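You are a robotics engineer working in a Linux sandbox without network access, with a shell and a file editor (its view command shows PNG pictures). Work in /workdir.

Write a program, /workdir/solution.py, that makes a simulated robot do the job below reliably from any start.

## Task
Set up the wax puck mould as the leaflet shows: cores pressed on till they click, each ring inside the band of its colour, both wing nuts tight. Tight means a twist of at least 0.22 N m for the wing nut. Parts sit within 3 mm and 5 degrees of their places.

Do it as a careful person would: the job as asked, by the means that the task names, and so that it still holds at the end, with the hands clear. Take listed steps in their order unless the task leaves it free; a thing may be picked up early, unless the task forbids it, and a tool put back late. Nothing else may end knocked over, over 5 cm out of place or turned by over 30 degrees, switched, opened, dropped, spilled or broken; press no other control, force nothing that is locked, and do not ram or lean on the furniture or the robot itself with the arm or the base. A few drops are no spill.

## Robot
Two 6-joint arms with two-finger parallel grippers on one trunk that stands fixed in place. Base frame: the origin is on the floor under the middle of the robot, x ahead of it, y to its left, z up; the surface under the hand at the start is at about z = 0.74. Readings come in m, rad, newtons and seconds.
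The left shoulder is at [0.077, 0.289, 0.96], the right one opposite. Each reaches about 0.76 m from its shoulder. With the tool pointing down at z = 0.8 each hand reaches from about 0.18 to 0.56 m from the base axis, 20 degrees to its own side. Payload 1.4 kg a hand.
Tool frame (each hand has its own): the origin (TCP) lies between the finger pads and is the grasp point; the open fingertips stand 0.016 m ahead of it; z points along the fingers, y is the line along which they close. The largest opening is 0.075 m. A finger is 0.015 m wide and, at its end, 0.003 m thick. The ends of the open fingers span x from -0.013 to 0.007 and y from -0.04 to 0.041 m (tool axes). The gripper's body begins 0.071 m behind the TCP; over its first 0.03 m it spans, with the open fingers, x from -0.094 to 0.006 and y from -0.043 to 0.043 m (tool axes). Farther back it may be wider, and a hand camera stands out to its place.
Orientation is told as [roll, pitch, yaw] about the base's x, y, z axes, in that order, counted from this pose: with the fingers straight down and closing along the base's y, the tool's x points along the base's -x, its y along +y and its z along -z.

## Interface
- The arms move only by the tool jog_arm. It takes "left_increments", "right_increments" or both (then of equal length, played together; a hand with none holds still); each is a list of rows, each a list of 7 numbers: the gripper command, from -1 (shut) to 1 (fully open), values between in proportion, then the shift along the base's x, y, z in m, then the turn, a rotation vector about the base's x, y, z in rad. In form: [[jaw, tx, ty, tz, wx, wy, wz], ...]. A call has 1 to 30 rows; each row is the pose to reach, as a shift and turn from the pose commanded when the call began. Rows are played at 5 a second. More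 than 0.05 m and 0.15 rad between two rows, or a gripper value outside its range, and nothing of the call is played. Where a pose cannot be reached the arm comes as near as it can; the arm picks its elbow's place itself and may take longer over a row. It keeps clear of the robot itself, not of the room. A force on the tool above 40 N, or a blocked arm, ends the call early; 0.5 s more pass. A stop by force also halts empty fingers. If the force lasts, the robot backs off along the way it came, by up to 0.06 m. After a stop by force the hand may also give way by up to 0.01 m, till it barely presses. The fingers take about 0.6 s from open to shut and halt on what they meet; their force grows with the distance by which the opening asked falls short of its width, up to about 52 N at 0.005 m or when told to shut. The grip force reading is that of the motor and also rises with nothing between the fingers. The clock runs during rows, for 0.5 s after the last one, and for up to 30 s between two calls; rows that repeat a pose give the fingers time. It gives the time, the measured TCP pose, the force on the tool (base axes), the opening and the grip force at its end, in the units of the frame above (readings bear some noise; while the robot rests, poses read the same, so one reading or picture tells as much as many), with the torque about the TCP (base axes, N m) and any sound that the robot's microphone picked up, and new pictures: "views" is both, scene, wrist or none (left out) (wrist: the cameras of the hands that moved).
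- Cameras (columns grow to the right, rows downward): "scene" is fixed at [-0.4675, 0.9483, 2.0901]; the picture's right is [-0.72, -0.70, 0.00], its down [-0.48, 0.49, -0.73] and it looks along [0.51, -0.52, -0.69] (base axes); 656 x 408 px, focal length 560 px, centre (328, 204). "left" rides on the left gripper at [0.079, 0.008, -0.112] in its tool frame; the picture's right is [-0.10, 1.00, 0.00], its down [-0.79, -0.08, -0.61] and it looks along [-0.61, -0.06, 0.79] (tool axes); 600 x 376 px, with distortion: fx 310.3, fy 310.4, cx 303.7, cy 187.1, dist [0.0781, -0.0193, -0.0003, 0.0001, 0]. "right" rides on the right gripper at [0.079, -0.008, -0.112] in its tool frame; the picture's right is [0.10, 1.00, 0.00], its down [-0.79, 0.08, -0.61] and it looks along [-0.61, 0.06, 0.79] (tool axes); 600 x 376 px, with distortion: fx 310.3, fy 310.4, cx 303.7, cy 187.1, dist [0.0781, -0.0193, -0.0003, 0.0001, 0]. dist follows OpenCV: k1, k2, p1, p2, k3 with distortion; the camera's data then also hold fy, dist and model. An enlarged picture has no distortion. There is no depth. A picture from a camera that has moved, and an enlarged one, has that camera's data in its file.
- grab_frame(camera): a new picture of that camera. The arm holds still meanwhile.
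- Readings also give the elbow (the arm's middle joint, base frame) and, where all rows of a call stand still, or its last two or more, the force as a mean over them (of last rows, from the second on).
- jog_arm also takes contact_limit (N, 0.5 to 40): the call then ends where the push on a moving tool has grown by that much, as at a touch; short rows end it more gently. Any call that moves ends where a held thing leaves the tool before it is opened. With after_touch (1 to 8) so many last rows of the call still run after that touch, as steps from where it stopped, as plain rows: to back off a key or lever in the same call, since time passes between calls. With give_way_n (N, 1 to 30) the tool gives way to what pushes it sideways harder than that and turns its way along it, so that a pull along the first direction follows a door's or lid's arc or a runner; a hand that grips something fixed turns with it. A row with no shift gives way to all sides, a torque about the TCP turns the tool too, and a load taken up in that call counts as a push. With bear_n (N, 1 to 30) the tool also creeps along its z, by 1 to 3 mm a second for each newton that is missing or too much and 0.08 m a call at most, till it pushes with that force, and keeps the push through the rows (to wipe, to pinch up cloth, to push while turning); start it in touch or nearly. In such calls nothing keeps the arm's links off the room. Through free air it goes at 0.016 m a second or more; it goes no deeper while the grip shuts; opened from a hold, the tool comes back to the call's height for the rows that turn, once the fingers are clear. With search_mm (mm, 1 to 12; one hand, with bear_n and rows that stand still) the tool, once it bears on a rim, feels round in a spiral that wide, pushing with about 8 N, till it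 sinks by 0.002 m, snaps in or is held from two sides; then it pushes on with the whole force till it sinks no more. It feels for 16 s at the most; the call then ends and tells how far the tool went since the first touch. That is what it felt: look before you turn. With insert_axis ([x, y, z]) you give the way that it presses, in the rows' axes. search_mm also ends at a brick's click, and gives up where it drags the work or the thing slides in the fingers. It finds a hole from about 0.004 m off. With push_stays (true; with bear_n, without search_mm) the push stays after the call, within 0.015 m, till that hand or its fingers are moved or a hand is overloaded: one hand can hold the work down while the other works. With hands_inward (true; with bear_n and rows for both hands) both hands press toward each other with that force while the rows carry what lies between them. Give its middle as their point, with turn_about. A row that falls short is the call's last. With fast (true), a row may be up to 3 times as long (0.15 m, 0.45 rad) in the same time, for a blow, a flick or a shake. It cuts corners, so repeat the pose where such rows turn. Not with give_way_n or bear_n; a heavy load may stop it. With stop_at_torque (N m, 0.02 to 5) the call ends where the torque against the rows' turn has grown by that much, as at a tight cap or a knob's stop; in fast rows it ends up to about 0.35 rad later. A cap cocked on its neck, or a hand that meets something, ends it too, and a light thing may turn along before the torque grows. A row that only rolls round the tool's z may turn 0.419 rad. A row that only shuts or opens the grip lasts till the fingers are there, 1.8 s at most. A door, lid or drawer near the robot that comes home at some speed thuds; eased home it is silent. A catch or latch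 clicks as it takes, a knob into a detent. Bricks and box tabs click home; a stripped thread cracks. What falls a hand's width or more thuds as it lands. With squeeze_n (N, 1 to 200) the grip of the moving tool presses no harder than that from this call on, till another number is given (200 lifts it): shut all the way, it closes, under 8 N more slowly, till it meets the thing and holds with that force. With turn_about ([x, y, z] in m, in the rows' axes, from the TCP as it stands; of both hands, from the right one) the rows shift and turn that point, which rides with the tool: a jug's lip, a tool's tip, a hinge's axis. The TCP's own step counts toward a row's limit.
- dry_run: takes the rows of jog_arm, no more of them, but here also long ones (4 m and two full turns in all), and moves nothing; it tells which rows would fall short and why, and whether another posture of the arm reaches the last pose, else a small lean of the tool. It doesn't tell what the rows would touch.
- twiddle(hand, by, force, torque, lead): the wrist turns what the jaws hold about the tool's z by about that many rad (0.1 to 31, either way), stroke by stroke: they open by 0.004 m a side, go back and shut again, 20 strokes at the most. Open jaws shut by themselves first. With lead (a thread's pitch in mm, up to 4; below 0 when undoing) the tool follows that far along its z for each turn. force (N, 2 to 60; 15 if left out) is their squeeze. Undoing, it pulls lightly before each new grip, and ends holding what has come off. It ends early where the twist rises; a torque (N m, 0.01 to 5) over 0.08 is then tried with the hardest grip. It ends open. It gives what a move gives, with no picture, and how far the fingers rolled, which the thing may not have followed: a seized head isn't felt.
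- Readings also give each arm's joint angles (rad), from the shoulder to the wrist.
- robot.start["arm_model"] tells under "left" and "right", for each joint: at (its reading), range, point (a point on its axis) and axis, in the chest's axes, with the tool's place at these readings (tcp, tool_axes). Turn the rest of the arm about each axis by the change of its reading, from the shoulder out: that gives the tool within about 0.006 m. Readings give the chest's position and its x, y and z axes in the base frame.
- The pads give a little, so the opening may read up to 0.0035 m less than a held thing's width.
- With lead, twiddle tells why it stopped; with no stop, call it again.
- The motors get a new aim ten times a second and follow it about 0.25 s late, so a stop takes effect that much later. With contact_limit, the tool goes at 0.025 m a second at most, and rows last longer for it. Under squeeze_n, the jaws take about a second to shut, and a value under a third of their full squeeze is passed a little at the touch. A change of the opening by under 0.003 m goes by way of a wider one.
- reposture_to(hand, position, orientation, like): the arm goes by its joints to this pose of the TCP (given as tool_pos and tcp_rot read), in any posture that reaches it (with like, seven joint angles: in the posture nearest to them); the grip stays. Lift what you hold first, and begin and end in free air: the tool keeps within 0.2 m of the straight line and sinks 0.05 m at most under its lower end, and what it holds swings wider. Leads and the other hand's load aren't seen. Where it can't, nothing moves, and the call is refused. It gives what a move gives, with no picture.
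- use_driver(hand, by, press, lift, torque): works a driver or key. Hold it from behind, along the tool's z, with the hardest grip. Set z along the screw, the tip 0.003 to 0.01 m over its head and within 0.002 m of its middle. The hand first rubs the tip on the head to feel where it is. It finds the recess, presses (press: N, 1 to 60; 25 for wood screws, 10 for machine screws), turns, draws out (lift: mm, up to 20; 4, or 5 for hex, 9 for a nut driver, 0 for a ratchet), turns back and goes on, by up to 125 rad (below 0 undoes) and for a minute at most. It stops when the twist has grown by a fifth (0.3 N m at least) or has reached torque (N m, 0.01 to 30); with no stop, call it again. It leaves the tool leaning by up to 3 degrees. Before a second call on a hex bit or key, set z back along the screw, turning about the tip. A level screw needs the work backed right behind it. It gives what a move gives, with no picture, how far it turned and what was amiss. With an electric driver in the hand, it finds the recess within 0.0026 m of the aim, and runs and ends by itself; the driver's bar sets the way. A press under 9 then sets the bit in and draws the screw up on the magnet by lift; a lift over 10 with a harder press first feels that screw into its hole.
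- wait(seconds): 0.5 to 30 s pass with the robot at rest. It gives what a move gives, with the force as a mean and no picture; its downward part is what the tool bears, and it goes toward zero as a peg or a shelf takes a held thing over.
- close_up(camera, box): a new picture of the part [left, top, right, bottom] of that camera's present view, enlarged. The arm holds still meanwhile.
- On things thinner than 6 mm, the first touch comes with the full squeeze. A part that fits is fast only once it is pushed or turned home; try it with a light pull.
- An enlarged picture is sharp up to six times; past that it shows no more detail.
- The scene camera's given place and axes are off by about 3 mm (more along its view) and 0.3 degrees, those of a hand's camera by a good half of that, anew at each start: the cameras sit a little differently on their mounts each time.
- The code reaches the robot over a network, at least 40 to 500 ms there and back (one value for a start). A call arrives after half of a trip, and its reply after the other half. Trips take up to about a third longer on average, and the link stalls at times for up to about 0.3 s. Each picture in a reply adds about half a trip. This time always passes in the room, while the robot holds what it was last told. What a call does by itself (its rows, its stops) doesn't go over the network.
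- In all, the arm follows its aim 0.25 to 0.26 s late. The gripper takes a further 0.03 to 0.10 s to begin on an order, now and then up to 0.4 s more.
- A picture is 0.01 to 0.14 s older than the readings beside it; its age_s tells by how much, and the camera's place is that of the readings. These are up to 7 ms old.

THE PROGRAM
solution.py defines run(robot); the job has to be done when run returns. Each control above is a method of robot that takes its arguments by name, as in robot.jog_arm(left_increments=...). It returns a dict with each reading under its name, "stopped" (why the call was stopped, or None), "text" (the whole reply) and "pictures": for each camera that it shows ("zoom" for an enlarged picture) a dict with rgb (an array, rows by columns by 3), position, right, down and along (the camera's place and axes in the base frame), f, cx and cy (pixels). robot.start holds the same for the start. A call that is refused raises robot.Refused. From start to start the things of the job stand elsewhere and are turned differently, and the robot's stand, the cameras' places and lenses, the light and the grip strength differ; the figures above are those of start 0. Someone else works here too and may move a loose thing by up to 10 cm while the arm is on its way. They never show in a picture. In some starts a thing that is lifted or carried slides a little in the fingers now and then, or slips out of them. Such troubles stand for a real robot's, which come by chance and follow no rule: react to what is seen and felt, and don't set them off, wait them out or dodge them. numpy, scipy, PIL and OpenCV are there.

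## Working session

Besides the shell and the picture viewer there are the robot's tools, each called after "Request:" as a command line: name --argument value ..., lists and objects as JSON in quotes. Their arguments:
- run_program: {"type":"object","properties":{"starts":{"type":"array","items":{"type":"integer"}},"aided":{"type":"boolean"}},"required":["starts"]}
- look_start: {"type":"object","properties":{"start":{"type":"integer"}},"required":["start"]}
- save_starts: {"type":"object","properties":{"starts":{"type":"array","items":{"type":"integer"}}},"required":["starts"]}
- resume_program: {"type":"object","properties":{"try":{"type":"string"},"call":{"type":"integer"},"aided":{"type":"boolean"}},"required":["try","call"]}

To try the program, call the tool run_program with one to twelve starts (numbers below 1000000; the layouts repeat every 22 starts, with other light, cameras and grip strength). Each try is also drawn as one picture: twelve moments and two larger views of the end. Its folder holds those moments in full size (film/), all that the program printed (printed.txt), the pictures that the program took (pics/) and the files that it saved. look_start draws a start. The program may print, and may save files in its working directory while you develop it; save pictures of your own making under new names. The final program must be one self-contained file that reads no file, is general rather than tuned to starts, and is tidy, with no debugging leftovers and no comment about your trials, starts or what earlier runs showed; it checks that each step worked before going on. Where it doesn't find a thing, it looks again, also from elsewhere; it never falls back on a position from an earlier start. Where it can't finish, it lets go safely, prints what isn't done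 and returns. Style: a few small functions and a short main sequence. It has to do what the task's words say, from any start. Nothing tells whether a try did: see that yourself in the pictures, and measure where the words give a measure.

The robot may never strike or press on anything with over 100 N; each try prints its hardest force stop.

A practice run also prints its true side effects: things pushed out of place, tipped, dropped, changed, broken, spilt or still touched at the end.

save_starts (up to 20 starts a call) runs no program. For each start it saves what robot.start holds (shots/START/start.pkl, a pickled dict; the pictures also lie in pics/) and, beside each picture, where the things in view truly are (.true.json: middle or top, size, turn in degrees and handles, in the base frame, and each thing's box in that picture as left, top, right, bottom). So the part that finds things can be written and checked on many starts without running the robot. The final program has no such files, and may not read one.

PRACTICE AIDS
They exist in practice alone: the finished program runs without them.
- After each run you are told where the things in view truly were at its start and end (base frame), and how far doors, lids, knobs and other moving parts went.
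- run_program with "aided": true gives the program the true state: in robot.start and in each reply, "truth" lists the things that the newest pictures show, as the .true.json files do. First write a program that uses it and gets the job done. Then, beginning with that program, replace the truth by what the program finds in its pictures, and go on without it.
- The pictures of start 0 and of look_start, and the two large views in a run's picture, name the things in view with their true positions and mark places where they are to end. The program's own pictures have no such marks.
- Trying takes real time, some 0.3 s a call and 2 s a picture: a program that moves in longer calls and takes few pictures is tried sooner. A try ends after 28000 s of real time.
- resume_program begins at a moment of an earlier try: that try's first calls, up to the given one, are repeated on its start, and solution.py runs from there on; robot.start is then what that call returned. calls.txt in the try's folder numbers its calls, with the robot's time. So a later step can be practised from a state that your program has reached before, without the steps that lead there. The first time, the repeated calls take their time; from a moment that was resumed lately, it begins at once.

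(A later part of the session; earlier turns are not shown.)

Request:
resume_program --try "027_start8" --call 93 --aided true

```text
start 8: the program ran to its end; ended at 274 s after 107 calls; force stops 0; side effects: none; picture: runs/028_start8/film.png
truly, at the start (base frame, m): mould base middle [0.52, 0.048, 0.773], turned -92.0 degrees; stamp disc middle [0.343, 0.415, 0.762], turned -70.0 degrees; mould ring middle [0.669, 0.259, 0.755], turned 37.0 degrees; stamp disc middle [0.366, 0.353, 0.762], turned -70.0 degrees; mould ring middle [0.542, 0.451, 0.755], turned -59.0 degrees; stamp disc middle [0.389, 0.291, 0.762], turned -70.0 degrees; mould ring middle [0.358, 0.121, 0.755], turned 160.0 degrees; stamp disc middle [0.412, 0.23, 0.762], turned -70.0 degrees; mould ring middle [0.66, 0.013, 0.755], turned -31.0 degrees; clamp plate middle [0.684, -0.318, 0.756], turned -75.0 degrees; thick washer middle [0.393, -0.025, 0.742], turned 24.0 degrees; thick washer middle [0.468, -0.379, 0.742], turned -64.0 degrees; mould core middle [0.453, -0.135, 0.76], turned 18.0 degrees; mould core middle [0.372, -0.121, 0.76], turned 20.0 degrees; mould core middle [0.593, -0.106, 0.76], turned -102.0 degrees; mould core middle [0.609, -0.153, 0.76], turned -112.0 degrees
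truly, at the end (base frame, m): mould base middle [0.52, 0.048, 0.773], turned -92.0 degrees; stamp disc middle [0.343, 0.415, 0.762], turned -70.0 degrees; mould ring middle [0.669, 0.259, 0.755], turned 37.0 degrees; stamp disc middle [0.366, 0.353, 0.762], turned -70.0 degrees; mould ring middle [0.542, 0.451, 0.755], turned -59.0 degrees; stamp disc middle [0.389, 0.291, 0.762], turned -70.0 degrees; mould ring middle [0.358, 0.121, 0.755], turned 160.0 degrees; stamp disc middle [0.412, 0.23, 0.762], turned -70.0 degrees; mould ring middle [0.66, 0.013, 0.755], turned -31.0 degrees; clamp plate middle [0.684, -0.318, 0.756], turned -75.0 degrees; thick washer middle [0.393, -0.025, 0.742], turned 24.0 degrees; thick washer middle [0.468, -0.379, 0.742], turned -64.0 degrees; mould core middle [0.453, -0.135, 0.76], turned 18.0 degrees; mould core middle [0.372, -0.121, 0.76], turned 20.0 degrees; mould core middle [0.593, -0.106, 0.76], turned -102.0 degrees; mould core middle [0.609, -0.153, 0.76], turned -112.0 degrees
```

```bash
cd /workdir; cat runs/028*/debug.txt | tr -s ' '
```

```text
left 1.00 [ 0.763 -0.643 -0.201] slack 29.6 [-29. 55. -37.] [-0.9 -1.3 0.1 -0.8 0.9 -0.7]
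left 0.97 [ 1.003 -0.861 -0.171] slack 13.8 [ 7. -18. 12.] [-2.2 -0.6 -0. -1.1 0.1 0.3]
left 0.86 [ 0.957 -0.869 -0.265] slack 14.1 [ 19. -14. 1.] [-2. -0.8 -0.2 -1.7 -0.3 0.1]
left 0.89 [ 0.917 -0.876 -0.189] slack 13.2 [ -7. 19. -13.] [-1.5 -0.5 -0.5 -0.9 1.4 0.2]
left 0.74 [ 0.858 -0.679 -0.428] slack 27.1 [-7. 6. -1.] [-1.3 -0.8 -0.1 -0.1 -0.6 -0.3]
left 0.99 [ 0.976 -0.905 -0.144] slack 11.5 [ 4. -22. 16.] [-2.2 -1.7 -0.3 -1.4 0.4 -2.1]
left 0.97 [ 1.077 -1.019 -0.071] slack 6.3 [-8. -4. 1.] [-3.7 -1.5 -0.5 -1.3 -0.3 -1.4]
left 0.90 [ 1.04 -0.858 -0.328] slack 14.2 [ -5. 35. -26.] [-2.6 -0.8 0. -1.7 -0.4 -0.1]
left 0.78 [ 0.775 -0.69 -0.32 ] slack 26.3 [ 19. -21. 11.] [-0.8 -0.1 -0.5 -1. 1.7 0.9]
left 0.94 [ 0.954 -0.934 -0.117] slack 10.0 [-27. 19. -8.] [-1.6 -0.5 -0.1 -0.1 0.3 -0.4]
left 0.99 [ 1.019 -1.01 -0.06 ] slack 6.5 [ 8. -1. 7.] [-3.4 -0.9 -0.9 -0.2 0.8 -0.2]
left 0.66 [ 1.057 -1.096 -0.187] slack 3.3 [-6. -7. -7.] [-5.6 -0.3 -2.1 -1. -0.8 -0.7]
left 0.87 [ 0.967 -0.835 -0.397] slack 15.6 [-14. 5. -5.] [-19.9 0.2 -19.7 -0.2 64.7 -0.2]
left 0.52 [ 1.097 -1.083 -0.25 ] slack 4.4 [ 52. -51. 43.] [ 3. -0.5 8.6 -0.7 -32.7 -0. ]
left 0.98 [ 0.915 -0.845 -0.094] slack 14.9 [ 4. 22. -9.] [-4.3 0.4 -2.6 -0.8 9.2 1.5]
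left 0.63 [ 0.954 -0.933 -0.263] slack 10.1 [-13. -5. -9.] [-2.4 -0.7 -0.2 -2.4 -1.7 0. ]
left 0.98 [ 0.822 -0.509 -0.465] slack 43.2 [-5. 30. -7.] [-1.9 -0. -0.3 -0.4 1. 0.9]
left 0.69 [ 0.871 -0.891 -0.207] slack 12.3 [ 13. -35. 10.] [-1.4 -1.2 -0.7 -1.1 0.1 -1.3]
left 0.83 [ 1.02 -0.93 -0.271] slack 10.2 [ 5. -38. 26.] [-2.5 -1.3 -0.1 -0.5 -0.4 -1.9]
left 0.87 [ 0.938 -0.852 -0.259] slack 15.1 [ 9. 5. -11.] [-1.8 -0.5 -0.5 -1.2 0. -0.5]
left 0.91 [ 0.789 -0.65 -0.311] slack 29.3 [ -4. 17. -14.] [-1. 0.2 -0. -1.2 0.9 0.7]
left 0.94 [ 0.847 -0.849 -0.118] slack 14.8 [-7. -5. 9.] [-1. -0.1 -0.1 -0.3 0.6 -0.1]
left 0.77 [ 1.109 -1.055 -0.245] slack 5.2 [ 6. -30. 8.] [-3.5 -1.3 -0.1 -1.3 -2.2 -1. ]
left 0.65 [ 1.156 -1.163 -0.182] slack 1.9 [ 76. -94. 69.] [ 1. -0.7 8.6 -1.4 -35.5 -1.4]
left 0.91 [ 0.901 -0.735 -0.072] slack 22.1 [-28. 36. -15.] [-8.9 0.6 -6.7 0.3 29.6 1.4]
left 0.89 [ 0.909 -0.879 -0.178] slack 13.0 [-0. -2. -7.] [-1.5 -0.6 -0.3 -1.2 1. 0.5]
right 0.85 [ 0.762 -0.643 -0.195] slack 30.3 [-8. 9. -7.] [-0.1 0.9 2.4 -3.8 6.2 -2.1]
right 0.98 [ 1.053 -1.041 -0.199] slack 5.6 [ 13. -30. 17.] [-1.6 1.1 0.4 -1.9 0.3 0.9]
right 0.98 [ 1.072 -0.973 -0.299] slack 8.5 [-1. 10. -8.] [-1.6 1.7 0. -0.7 -1.1 0.9]
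right 0.90 [ 0.971 -0.893 -0.046] slack 12.9 [-1. -1. 6.] [ 0.2 1.2 1.5 -2.7 -1.6 1.2]
right 0.90 [ 0.971 -1.07 -0.167] slack 4.2 [-20. 42. -23.] [-1.2 1. 1.2 -1.2 0.6 -0.6]
right 0.97 [ 1.1 -1.032 -0.248] slack 5.3 [ -5. 19. -14.] [-1.3 0.5 -0.1 -1.1 -0.6 0. ]
right 0.91 [ 0.901 -0.87 -0.323] slack 13.6 [ 20. -31. 18.] [-1.5 1.2 -0.3 -0.9 1.8 0.5]
right 0.88 [ 1.034 -0.945 -0.403] slack 9.4 [-26. 27. -9.] [-1.7 1.4 0.2 0.2 -1.2 0.1]
right 0.90 [ 0.794 -0.72 -0.385] slack 23.4 [ 1. 16. -14.] [-1.2 0.7 0. -0.8 2.8 -1. ]
right 0.91 [ 1.009 -0.89 -0.054] slack 12.7 [ 5. -39. 20.] [ 0.3 0.5 1.2 -3.5 -4.3 -0.1]
right 0.89 [ 1.175 -1.158 -0.305] slack 1.9 [ -8. 35. -13.] [-1.6 0.8 -0.1 -1.2 -2.1 -1. ]
right 0.85 [ 1.162 -1.136 -0.088] slack 2.3 [-15. 33. -22.] [-1.2 0.5 0. -2.2 -0.9 0.8]
right 0.95 [ 0.879 -0.782 -0.373] slack 19.2 [ 3. -2. 2.] [-1.5 0.7 0. -1. 0.2 -1. ]
right 0.79 [ 1.207 -1.219 -0.346] slack 0.6 [ 8. -26. 15.] [-1.7 1.1 -0.6 -0.1 -1.2 -0. ]
right 0.94 [ 0.966 -1.02 -0.07 ] slack 6.5 [ 19. -36. 19.] [-1.2 0.5 -0.1 -0.8 1.2 1.2]
right 0.89 [ 0.925 -0.864 -0.107] slack 13.9 [-13. 30. -16.] [-0.4 0.6 0.9 -2.8 3.1 0.2]
right 0.91 [ 1.05 -0.967 -0.188] slack 8.2 [-14. 13. -7.] [-1.3 0.8 -0.2 -1.3 -1.4 1.1]
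right 0.84 [ 1.013 -0.951 -0.401] slack 9.0 [ -8. 36. -18.] [-1.9 1.4 -0.5 -0.3 -1.7 0.6]
right 0.85 [ 1.036 -0.888 -0.204] slack 12.8 [ 23. -54. 28.] [-1.2 0.5 0.4 -1.1 -1.3 -0.4]
right 0.96 [ 0.988 -0.9 -0.234] slack 12.3 [-11. 31. -15.] [-1.3 -0.3 0.2 1.5 0.8 0.1]
right 0.90 [ 0.78 -0.702 -0.093] slack 25.6 [ 2. -4. -4.] [ 0.4 2.6 4.2 -10.9 12.1 -1. ]
right 0.83 [ 1.066 -1.073 -0.33 ] slack 4.3 [-20. 21. -7.] [-1.9 2.1 -0.2 -0.8 -1.2 0.7]
right 0.97 [ 0.853 -0.849 -0.205] slack 15.0 [ 15. -16. 8.] [-1.2 0.8 0.8 -0.9 1.9 1. ]
right 0.91 [ 0.974 -0.833 -0.437] slack 15.7 [-18. 17. -7.] [-1.5 0.8 0.1 0.5 -0.7 -0.5]
right 0.86 [ 0.773 -0.625 -0.185] slack 31.8 [ 15. -20. 7.] [ 0.1 0.4 1.8 -5.1 7. -1.2]
right 0.91 [ 0.958 -0.834 -0.419] slack 15.4 [-27. 37. -12.] [-1.5 1.8 0.6 -1.1 -1.6 1.4]
cpu 21.478930207
```

```bash
cd /workdir; ls; ls src dev runs; wc -l src/*; cat dev/mk.sh; cat src/a_geo.py src/b_view.py
```

```text
dev
old
pics
runs
shots
solution.py
src
start0
dev:
ba.py
ba2.py
cal.pkl
cal1.py
cal2.py
cal3.py
cal4.py
cal5.py
cal6.py
det.py
det2.py
det3.py
dims.py
e1.py
e10.py
e11.py
e12.py
e13.py
e14.py
e15.py
e16.py
e17.py
e2.py
e3.py
e4.py
e5.py
e6.py
e7.py
e8.py
e9.py
ed.py
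fing.py
fing2.py
fr.py
lag.py
lib0.py
mk.sh
mont.py
nut.pkl
off.py
pl.py
sm.py
stiff.py
t.py
vis0.py
x_common.py

runs:
002_start0
004_start5
005_start21
005_start3
006_start21
007_start5
008_start5
009_start7
010_start21
011_start21
012_start21
013_start21
014_start21
015_start21
016_start21
017_start21
018_start21
019_start21
020_start21
021_start21
022_start21
023_start21
024_start1
024_start11
025_start14
025_start16
025_start17
025_start20
025_start3
025_start4
025_start7
025_start9
026_start0
026_start8
027_start0
027_start8
028_start8

src:
a_geo.py
b_view.py
c_parts.py
c_sight.py
d_arm.py
e_plan.py
f_find.py
g_work.py
h_nuts.py
y_main.py
z_dev.py
  141 src/a_geo.py
  125 src/b_view.py
  151 src/c_parts.py
   53 src/c_sight.py
  139 src/d_arm.py
  143 src/e_plan.py
  156 src/f_find.py
  152 src/g_work.py
   76 src/h_nuts.py
   22 src/y_main.py
   51 src/z_dev.py
 1209 total
cd /workdir; cat src/[a-y]_*.py src/z_dev.py ${1:+dev/$1.py} > solution.py
"""Sets up the wax puck mould: discs, cores, rings, clamp plate, washers, wing nuts."""
from dataclasses import dataclass
from typing import Callable

import cv2
import numpy as np
from scipy.ndimage import gaussian_filter1d, maximum_filter
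from scipy.optimize import least_squares, linear_sum_assignment
from scipy.spatial.transform import Rotation

MM = 0.001
TABLE = 0.74
X, Y, Z = np.eye(3)
inv, norm = np.linalg.inv, np.linalg.norm


class Failed(Exception):
    """A step did not work."""


# ---------------------------------------------------------------- poses (4 x 4, stackable)

def shift(v):
    v = np.asarray(v, float)
    pose = np.tile(np.eye(4), v.shape[:-1] + (1, 1))
    pose[..., :3, 3] = v
    return pose


def up(height):
    return shift(np.multiply.outer(height, Z))


def turn(axis, angle=1.0):
    v = np.asarray(angle, float)[..., None] * axis
    pose = shift(0 * v)
    pose[..., :3, :3] = Rotation.from_rotvec(v.reshape(-1, 3)).as_matrix().reshape(v.shape + (3,))
    return pose


def place_of(pose):
    return pose[..., :3, 3]


def yaw_of(pose):
    return np.arctan2(-pose[..., 0, 1], pose[..., 1, 1])


def tilt_of(pose):
    return np.arccos(np.clip(pose[..., 2, 2], -1, 1))


def carried(pose, points):
    return points @ pose[..., :3, :3].swapaxes(-1, -2) + pose[..., None, :3, 3]


def nudged(pose, step):
    """The pose shifted by step[:3] and turned about its own origin by step[3:]."""
    return shift(place_of(pose) + step[..., :3]) @ turn(step[..., 3:]) @ shift(-place_of(pose)) @ pose


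def step_between(start, end):
    spin = Rotation.from_matrix(end[..., :3, :3] @ start[..., :3, :3].swapaxes(-1, -2))
    return np.concatenate([place_of(end) - place_of(start), spin.as_rotvec()], -1)


def median_pose(poses):
    return nudged(poses[0], np.median(step_between(poses[0], np.array(poses)), 0))


def levelled(pose):
    return shift(place_of(pose)) @ turn(Z, yaw_of(pose))


def wrapped(angle, period=2 * np.pi):
    return (angle + period / 2) % period - period / 2


def grid(*axes):
    return np.stack(np.meshgrid(*axes, indexing="ij"), -1).reshape(-1, len(axes))


def spread(half, step):
    return np.arange(-int(half / step), int(half / step) + 1) * step


# ---------------------------------------------------------------- the arms' geometry

AXES = np.array([Z, Y, Y, Y, X, Z])
LINKS = np.array([[.02, 0, 0], [0, 0, .264], [.245, 0, .06], [0, 0, -.074], [0, 0, 0], [-.044, 0, -.1663]])
DOWN = turn(Y, np.pi)
JOINT_RANGES = np.array([[-2.5, -1.5, -2, -3, -1.5, -2.05], [2.5, 2.05, 1.45, -.035, 1.5, 2.05]])
STIFFNESS = np.array([80, 80, 80, 10, 10, 10])
BACKLASH = np.array([.0017, 0, 0, 0, .0004, .0004])


def shoulder(side):
    return np.array([.06, .3 * side, .96])


def tool_pose(side, joints):
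    pose = shift(shoulder(side))
    for k in range(6):
        pose = pose @ turn(AXES[k], joints[..., k]) @ shift(LINKS[k])
    return pose @ DOWN


def joints_for(side, pose):
    """The joint angles for a tool pose, and how much farther the wrist could still stretch."""
    flange = shift(-shoulder(side)) @ pose @ DOWN @ shift(-LINKS[5])
    wrist = place_of(flange)
    swing = np.arctan2(wrist[..., 1], wrist[..., 0])
    m = turn(Z, -swing) @ flange
    pitch = np.arctan2(m[..., 0, 2], m[..., 2, 2])
    out = norm(wrist[..., :2], axis=-1) - LINKS[0, 0] - LINKS[3, 2] * np.sin(pitch)
    up = wrist[..., 2] - LINKS[3, 2] * np.cos(pitch)
    upper, fore, span = norm(LINKS[1]), norm(LINKS[2]), np.hypot(out, up)
    bend = np.arccos(np.clip((span ** 2 - upper ** 2 - fore ** 2) / (2 * upper * fore), -1, 1))
    lift = np.arctan2(out, up) - np.arctan2(fore * np.sin(bend), upper + fore * np.cos(bend))
    elbow = bend - np.arctan2(LINKS[2, 0], LINKS[2, 2])
    return np.stack([swing, lift, elbow, pitch - lift - elbow, -np.arcsin(np.clip(m[..., 1, 2], -1, 1)),
                     np.arctan2(m[..., 1, 0], m[..., 1, 1])], -1), upper + fore - span


# How far off the readings may be: arm mount, joint zeros, sag under gravity.
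ERROR_SIZES = np.r_[[.008] * 3, .02, .02, .002, [.03] * 6, .03, .05, .12]


def true_tool_pose(side, joints, error):
    pitches = np.cumsum(joints[..., 1:4], -1)
    levers = np.sin(pitches + [0, 1.33, 0]) * [.42, .25, -.07]
    true = joints + error[6:12]
    true[..., 1:4] += error[12:15] * np.cumsum(levers[..., ::-1], -1)[..., ::-1]
    mount = shift(shoulder(side))
    return nudged(mount, error[:6]) @ inv(mount) @ tool_pose(side, true)


def hand_frame(yaw, lean):
    """The tool's axes when it faces along yaw, fingertips leaning ahead, and closes level."""
    return turn(Z, yaw) @ turn(Y, -np.asarray(lean)) @ DOWN


# ---------------------------------------------------------------- seeing

class View:
    """A picture with its lens and the camera's pose."""

    def __init__(self, picture):
        self.rgb = picture["rgb"].astype(np.float32)
        self.focal = np.array([picture["f"], picture.get("fy", picture["f"])])
        self.centre = np.array([picture["cx"], picture["cy"]]) - 0.5
        self.lens = picture.get("dist", [0] * 5)
        axes = np.array([picture["right"], picture["down"], picture["along"]]).T
        self.pose = shift(picture["position"]) @ turn(Rotation.from_matrix(axes).as_rotvec())
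        self.size = np.array(self.rgb.shape[1::-1])

    def pixels(self, points):
        local = (points - place_of(self.pose)) @ self.pose[:3, :3]
        flat = np.clip(local[..., :2] / np.maximum(local[..., 2:], 1e-4), -9, 9)
        r2 = np.minimum((flat ** 2).sum(-1, keepdims=True), 2)
        k1, k2, p1, p2, k3 = self.lens
        slant = np.array([p2, p1])
        bent = flat * (1 + r2 * (k1 + r2 * (k2 + r2 * k3)) + 2 * (flat @ slant)[..., None]) + r2 * slant
        return bent * self.focal + self.centre

    def shows(self, points):
        return (abs(self.pixels(points) / self.size - .5) < .5).all(-1)

    def pixel_size(self, point):
        return max((point - place_of(self.pose)) @ self.pose[:3, 2], .02) / self.focal[0]


def sample(image, pixels, outside=np.nan):
    flat = pixels.reshape(-1, 2).astype(np.float32)
    block = np.resize(flat, (len(flat) // 1024 + 1, 1024, 2))
    values = cv2.remap(image, block, None, cv2.INTER_LINEAR, borderValue=(outside,) * 4)
    return values.reshape((-1,) + image.shape[2:])[:len(flat)].reshape(pixels.shape[:-1] + image.shape[2:])


# An outline has a row for each edge point: place, direction, and the change of colour across it (0 if unknown).

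def circle(radius, height, count=40, at=(0, 0), inward=(0, 0, 0)):
    angle = np.linspace(0, 2 * np.pi, count, endpoint=False)
    out = np.c_[np.cos(angle), np.sin(angle), 0 * angle]
    return np.c_[out * radius + [*at, height], np.cross(Z, out), np.tile(inward, (count, 1))]


def line(start, end, count, leftward=(0, 0, 0)):
    along = np.subtract(end, start)
    points = start + along * (np.arange(count)[:, None] + .5) / count
    return np.c_[points, np.tile(along / norm(along), (count, 1)), np.tile(leftward, (count, 1))]


def drawn(view, pose, outline):
    """Where an outline falls in the picture, and the normals to it there."""
    at = view.pixels(carried(pose, outline[:, :3]))
    along = view.pixels(carried(pose, outline[:, :3] + 1e-4 * outline[:, 3:6])) - at
    return at, along[..., ::-1] * [1, -1] / (norm(along, axis=-1, keepdims=True) + 1e-12)


def edge_strength(slope, colour):
    known = norm(colour, axis=-1)
    signed = np.maximum((slope * colour).sum(-1), 0) / np.maximum(known, 1e-6)
    return np.nan_to_num(np.where(known > 0, signed, norm(slope, axis=-1)))


def edge_scores(view, poses, outline, blur, contrast=12):
    """For each pose, how much of the outline lies on edges of the picture, from 0 to 1."""
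    soft = cv2.GaussianBlur(view.rgb, (0, 0), blur)
    at, normal = drawn(view, poses, outline)
    across, down = (sample(cv2.Sobel(soft, -1, *d) * (2.5 * blur / 8), at, 0) for d in ((1, 0), (0, 1)))
    strength = edge_strength(across * normal[..., :1] + down * normal[..., 1:], outline[:, 6:])
    askew = norm(across * normal[..., 1:] - down * normal[..., :1], axis=-1)
    strength = np.maximum(strength - askew, 0)
    return (strength / (strength + contrast)).mean(-1)


def nearest_edges(view, pose, outline, reach):
    """For each point of the outline, the distance (pixels) to the likeliest edge and that edge's weight."""
    at, normal = drawn(view, pose, outline)
    offsets = spread(reach + 4, .5)
    profile = sample(view.rgb, at[:, None] + offsets[:, None] * normal[:, None])
    strength = edge_strength(gaussian_filter1d(profile, 2, axis=1, order=1) * 7, outline[:, None, 6:])
    before, middle, after = strength[:, 4:-6], strength[:, 5:-5], strength[:, 6:-4]
    weight = (middle > before) * (middle >= after) * (before * after > 0) * middle ** 2 / (middle ** 2 + 15 ** 2)
    best = np.arange(len(at)), (weight * middle ** .3 * np.exp(-(offsets[5:-5] / reach) ** 2)).argmax(1)
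    fine = (after - before)[best] / np.maximum((2 * middle - before - after)[best], 1e-6) / 4
    return offsets[5:-5][best[1]] + np.clip(fine, -1, 1), weight[best]


def fit_pose(view, pose, outline, doubt, reach, expected=None):
    """Pulls an outline onto the picture's edges: the pose, the share that lies on edges, the information matrix."""
    expected = pose if expected is None else expected
    prior = np.diag(1 / np.square(doubt))
    for reach in np.geomspace(max(reach / view.pixel_size(place_of(pose)), 2), 1.5, 6):
        offsets, weight = nearest_edges(view, pose, outline, reach)
        at, normal = drawn(view, pose, outline)
        slopes = ((drawn(view, nudged(pose, 1e-5 * np.eye(6)), outline)[0] - at) * normal).sum(-1).T / 1e-5
        step, drift = np.zeros(6), step_between(expected, pose)
        for scale in np.geomspace(reach, reach / 3, 5):
            trust = weight / (1 + ((offsets - slopes @ step) / scale) ** 2) ** 2 / scale ** 2
            information = slopes.T @ (slopes * trust[:, None])
            step = np.linalg.solve(information + prior, slopes.T @ (trust * offsets) - prior @ drift)
        pose = nudged(pose, step)
    return pose, np.mean((abs(offsets - slopes @ step) < 1) * (weight > .2)), information


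def outline_of(edges, view, pose):
    return edges(place_of(inv(pose) @ view.pose))


def locate(view, pose, edges, doubt):
    """Searches around a pose for a thing's edges, then fits them; returns what fit_pose does."""
    doubt, size = np.array(doubt), view.pixel_size(place_of(pose))
    step = max(doubt[0] / 5, 1.5 * size, .4 * MM)
    sight = place_of(pose) - place_of(view.pose)
    cells = grid(spread(2.5 * doubt[0], step), spread(2.5 * doubt[0], step), spread(2 * doubt[2], 1.9 * doubt[2]))
    steps = cells @ np.vstack([view.pose[:3, :2].T if doubt[0] <= doubt[2] else [X, Y], sight / norm(sight)])
    found = []
    for yaw in spread(min(2 * doubt[5], np.pi / 2), .08):
        poses = shift(steps) @ pose @ turn(Z, yaw)
        scores = edge_scores(view, poses, outline_of(edges, view, pose @ turn(Z, yaw))[::2], max(step / size / 1.5, 1))
        scores -= .004 * ((steps / doubt[:3]) ** 2).sum(1)
        found.append((scores.max(), poses[scores.argmax()]))
    best = max(found, key=lambda pair: pair[0])[1]
    return fit_pose(view, best, outline_of(edges, view, best), doubt, 2 * step, pose)
```

```bash
cd /workdir; cat src/c_parts.py src/c_sight.py
```

```text
# ---------------------------------------------------------------- the things
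# A part's origin is the middle of its foot, the base's is the middle of its top.

BASE_TOP = TABLE + .014
PINS = {(.041, .04): "orange", (-.041, -.04): "orange", (.041, -.04): "teal", (-.041, .04): "teal"}
STUDS = [(.098, 0), (-.098, 0)]
DYES = {"orange": np.array([1, -.1, -.9]), "teal": np.array([-1, .5, .5])}
DARKER = -np.ones(3)


def lathed(eye, profile, at=(0, 0), count=64):
    """The silhouette of a turned shape, given as (radius, height) corners in mm."""
    profile, eye = np.array(profile) * MM, eye - [*at, 0]
    around, edges = circle(1, 0, count)[:, :3] @ eye, []
    fronts = [(around - r0) * (z1 - z0) > (eye[2] - z0) * (r1 - r0) for (r0, z0), (r1, z1) in zip(profile, profile[1:])]
    for corner, before, after in zip(profile[1:], fronts, fronts[1:]):
        edges.append(circle(*corner, count, at)[before != after])
    for (r0, z0), (r1, z1) in zip(profile, profile[1:]):
        if z0 - z1 > 3 * MM:
            half = np.arccos(np.clip((r0 + (r1 - r0) * (eye[2] - z0) / (z1 - z0)) / norm(eye[:2]), -1, 1))
            for out in turn(Z, np.arctan2(eye[1], eye[0]) + np.array([-half, half]))[:, :3, 0]:
                edges.append(line(r0 * out + [*at, z0], r1 * out + [*at, z1], int((z0 - z1) / .0017)))
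    return np.vstack(edges)


def band_edges(eye):
    return np.vstack([circle(radius, .0002, 48, at, sign * DYES[colour])
                      for at, colour in PINS.items() for radius, sign in ((.02845, -1), (.03293, 1))])


def disc_edges(eye):
    return np.vstack([circle(.01794, .009, inward=DARKER), circle(.01549, .009, inward=-DARKER),
                      lathed(eye, [(0, 9), (22.7, 9), (23.7, 8), (23.7, 1), (22.7, 0), (0, 0)])])


def core_edges(eye):
    return lathed(eye, [(0, 40), (6, 40), (6.5, 39.3), (7.5, 10), (7.5, .5), (7, 0), (0, 0)])


def ring_edges(eye):
    return lathed(eye, [(24.2, 9), (24.2, 30.2), (25, 31), (27.2, 31), (28, 30.2), (28, .8), (27.2, 0), (0, 0)])


def plate_edges(eye):
    corners = np.array([[.112, .07, .005], [-.112, .07, .005], [-.112, -.07, .005], [.112, -.07, .005]])
    return np.vstack([line(corners[k - 1], corners[k], 24, -DARKER) for k in range(4)]
                     + [lathed(eye, [(30, .3), (17.37, .3), (17.37, 5), (30, 5)], at, 40) for at in PINS])


def washer_edges(eye):
    foot = lathed(eye, [(9, 0), (5.1, 0), (4.6, .5), (4.6, 4.5), (11, 4.5), (11, .5), (10.5, 0), (0, 0)])
    return np.vstack([circle(.011, .0045, 64), circle(.0046, .0045, 48), foot[foot[:, 2] < .004]])


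def wing_edges(eye, end):
    corners = np.insert([(8, 2.7), (15, 6.3), (18.8, 14.7), (19.1, 16.3), (18.5, 17.9), (17.2, 19), (15.5, 19.25),
                         (13.8, 18.5), (8, 12)], 1, 0, 1) * [end * MM, 0, MM]
    fronts = end * (np.cross(Y, np.diff(corners, axis=0)) * (eye - corners[1:])).sum(1) > 0
    return ([line(a + side * Y, b + side * Y, int(norm(b - a) / MM)) for a, b, front in zip(corners, corners[1:], fronts)
             for side in (.0016, -.0016) if front != (eye[1] / side > 1)]
            + [line(corner - MM * Y, corner + MM * Y, 8) for corner in corners[1:-1][fronts[1:] != fronts[:-1]]])


def nut_edges(eye):
    hub = lathed(eye, [(4.4, 8), (4.4, 10.7), (4.9, 11.2), (7.5, 11.2), (8, 10.7), (8, .5), (7.5, 0), (0, 0)])
    return np.vstack([hub[abs(hub[:, 1]) > .002], *wing_edges(eye, 1), *wing_edges(eye, -1)])


def stud_edges(eye):
    """The top of a stud, with the origin in the middle of its end."""
    return np.vstack([circle(.00296, 0), lathed(eye, [(2.96, 0), (3.9, -1), (3.9, -11)], count=40)])


def finger_edges(eye):
    """The silhouette of the open fingers in their own hand's camera (tool frame)."""
    chains = ([(-51.3, 39.5, -38), (-30.8, 38.5, -12), (-11.8, 37.5, 9)], [(7, 37.6, 17.9), (7, 38.6, 17.9)],
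              [(7, 39.9, 9), (7, 43.4, -12), (7, 48.9, -26), (7, 59.1, -50)])
    return np.vstack([line(*(np.array(ends) * [MM, side * MM, MM]), 10, -side * DARKER)
                      for side in (1, -1) for chain in chains for ends in zip(chain, chain[1:])])


@dataclass(eq=False)
class Kind:
    """A sort of thing."""
    name: str
    edges: Callable                # its outline as seen from a given point
    marks: list                    # circles (tint, radius, height, weight, middle) on which it shows or lacks a tint
    radius: float
    height: float
    width: float = 0               # between the pads
    tips: float = 0                # height of the fingertips over its foot
    seat: float = 0                # height of its place over the base
    entry: float = 0               # height over that place at which it meets what guides it
    play: float = .5 * MM          # how far off it still slips on
    weight: float = 0
    squeeze: float = 40
    foot: float = TABLE
    oblong: bool = False
    bulk: list = None              # upright cylinders (x, y, radius, top) that enclose it

    def grasp(self, yaw, lean):
        """The tool's pose on the thing, with the lowest corner of the fingertips just behind its middle."""
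        behind = np.clip(1.5 / np.tan(np.add(lean, 1e-6)), 2, 7.5)[..., None] * MM
        return turn(Z, yaw) @ shift(self.tips * Z - behind * X) @ hand_frame(0, lean) @ shift([-.0075, 0, -.016])


def marks(tint, *circles, at=((0, 0),)):
    return [(tint, radius * MM, height * MM, weight, middle) for radius, height, weight in circles for middle in at]


def slab(top):
    return [(x, y, .05, top) for x in (-.077, 0, .077) for y in (-.037, .037)]


BASE = Kind("base", band_edges,
            [m for at, tint in PINS.items() for m in marks(tint, (30.7, 0, .4), (20, 0, -.2), (39, 0, -.2), at=[at])],
            .13, 0, foot=BASE_TOP, oblong=True,
            bulk=slab(0) + [(*at, .004, .019) for at in PINS] + [(*at, .008, .053) for at in STUDS])
DISC = Kind("disc", disc_edges, marks("brass", (21, 9, .5), (11, 9, .5), (33, 7, -.7)),
            .024, .009, width=.047, tips=.0015, entry=.019, weight=1.3, foot=TABLE + .018)
CORE = Kind("core", core_edges, marks("light", (3, 40, .4), (3, 23, .4), (3, 8, .4), (30, 20, -1.2)),
            .0075, .04, width=.0145, tips=.014, seat=.009, entry=.01)
RINGS = {tint: Kind(f"{tint} ring", ring_edges, marks(tint, (26, 30, .5), (26, 8, .5), (48, 15, -1)),
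                    .028, .031, width=.056, tips=.011, entry=.009, play=.001, squeeze=30) for tint in DYES}
PLATE = Kind("clamp plate", plate_edges,
             marks("light", (25, 5, .2), (11, 5, -.4), at=PINS) + marks("light", (10, 5, .2), at=grid([-.098, .098], [-.055, .055])),
             .13, .033, width=.024, tips=.011, seat=.031, entry=.022, play=.0018, weight=4, squeeze=200, oblong=True,
             bulk=slab(.005) + [(0, 0, .012, .033)])
WASHER = Kind("washer", washer_edges, marks("light", (2.5, 4, -.7), (11, 2, -.7), (21, 2, 1.4)) + marks("brass", (6, 10, -2)),
              .011, .005, width=.022, tips=.0005, seat=.036, entry=.017, squeeze=30)
NUT = Kind("wing nut", nut_edges,
           marks("brass", (6, 10, .6), (27, 10, -1)) + marks("brass", (1, 14, .3), at=[(-.014, 0), (.014, 0)])
           + marks("brass", (1, 10, -.3), at=[(0, -.017), (0, .017)]),
           .019, .02, width=.016, tips=.003, seat=.0485, entry=.0045, oblong=True)

# The leaflet's steps: each kind of part, and where on the base it goes.
SEATS = {DISC: list(PINS), CORE: list(PINS), **{RINGS[tint]: [at for at in PINS if PINS[at] == tint] for tint in DYES},
         PLATE: [(0, 0)], WASHER: STUDS, NUT: STUDS}


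@dataclass(eq=False)
class Thing:
    kind: Kind
    pose: np.ndarray
    score: float = 0

    def bulk(self):
        shape = np.array(self.kind.bulk or [(0, 0, self.kind.radius, self.kind.height)])
        return np.c_[carried(self.pose, shape[:, [0, 1, 3]]), shape[:, 2]]


def tints(view):
    """Maps of how brassy, orange, teal and light the picture is, with its colour cast taken out."""
    soft = cv2.GaussianBlur(view.rgb, (0, 0), 1) + 5
    hue, saturation, value = cv2.split(cv2.cvtColor(soft / np.median(soft[::4, ::4], (0, 1)), cv2.COLOR_RGB2HSV))

    def near(middle, width, least):
        return np.exp(-((hue - middle) / width) ** 4) * np.clip((saturation - least) / .15, 0, 1)
    return {"brass": near(45, 11, .35), "orange": near(19, 13, .2), "teal": near(180, 25, .15), "light": np.log(value)}


def likely_places(view, kind, foot):
    """The poses at a given height at which the picture's colours best suit a kind of thing, with their scores."""
    cell = 2 * MM if kind.radius < .1 else 4 * MM
    table = grid(np.arange(.16, .84, .02), spread(.76, .02), [foot])
    table = table[view.shows(table)]
    if not len(table):
        return []
    xs, ys = (np.arange(low - .02, high + .02, cell) for low, high in zip(table.min(0)[:2], table.max(0)))
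    cells = grid(xs, ys, [foot]).reshape(len(xs), len(ys), 3)
    maps = tints(view)
    layers = {(tint, height): sample(maps[tint], view.pixels(cells + height * Z), 0)
              for tint, _, height, _, _ in kind.marks}
    yaws = np.arange(0, np.pi, 2 * cell / kind.radius) if kind.oblong else [0]
    scores = np.zeros((len(yaws), len(xs), len(ys)), np.float32)
    for score, yaw in zip(scores, yaws):
        for tint, radius, height, weight, at in kind.marks:
            for step in np.rint(carried(turn(Z, yaw), circle(radius, 0, 12, at)[:, :3]) / cell).astype(int):
                score += weight / 12 * np.roll(layers[tint, height], -step[:2], (0, 1))
    best = scores.max(0) * view.shows(cells + kind.height / 2 * Z)
    peaks = np.argwhere((best > .4) & (best == maximum_filter(best, int(.03 / cell))))
    peaks = sorted(map(tuple, peaks), key=lambda peak: -best[peak])[:2 if kind.radius > .1 else 8]
    return [(best[peak], shift(cells[peak]) @ turn(Z, yaws[scores[(...,) + peak].argmax()])) for peak in peaks]


def sightings(view, kind, feet, doubt):
    """What may be things of a kind in a picture, standing at one of these heights, scored by colours and edges."""
    found = []
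    for tint, guess in (place for foot in feet for place in likely_places(view, kind, foot)):
        pose, share, _ = locate(view, guess, kind.edges, doubt)
        edges = edge_scores(view, pose, outline_of(kind.edges, view, pose), 1)
        found.append(Thing(kind, pose, min(tint, 1) * share * edges))
    return likeliest(found, lambda pose: view.pixels(place_of(pose)) * view.pixel_size(place_of(found[0].pose)))


def likeliest(things, where=lambda pose: pose[:2, 3]):
    """The convincing sightings, best first, with one left of those that lie together."""
    kept = []
    for thing in sorted(things, key=lambda thing: -thing.score):
        if all(norm(where(thing.pose) - where(other.pose)) > max(thing.kind.radius, .02) for other in kept):
            kept.append(thing)
    return [thing for thing in kept if thing.score > (.12 if thing.kind.radius > .1 else .25)]
```

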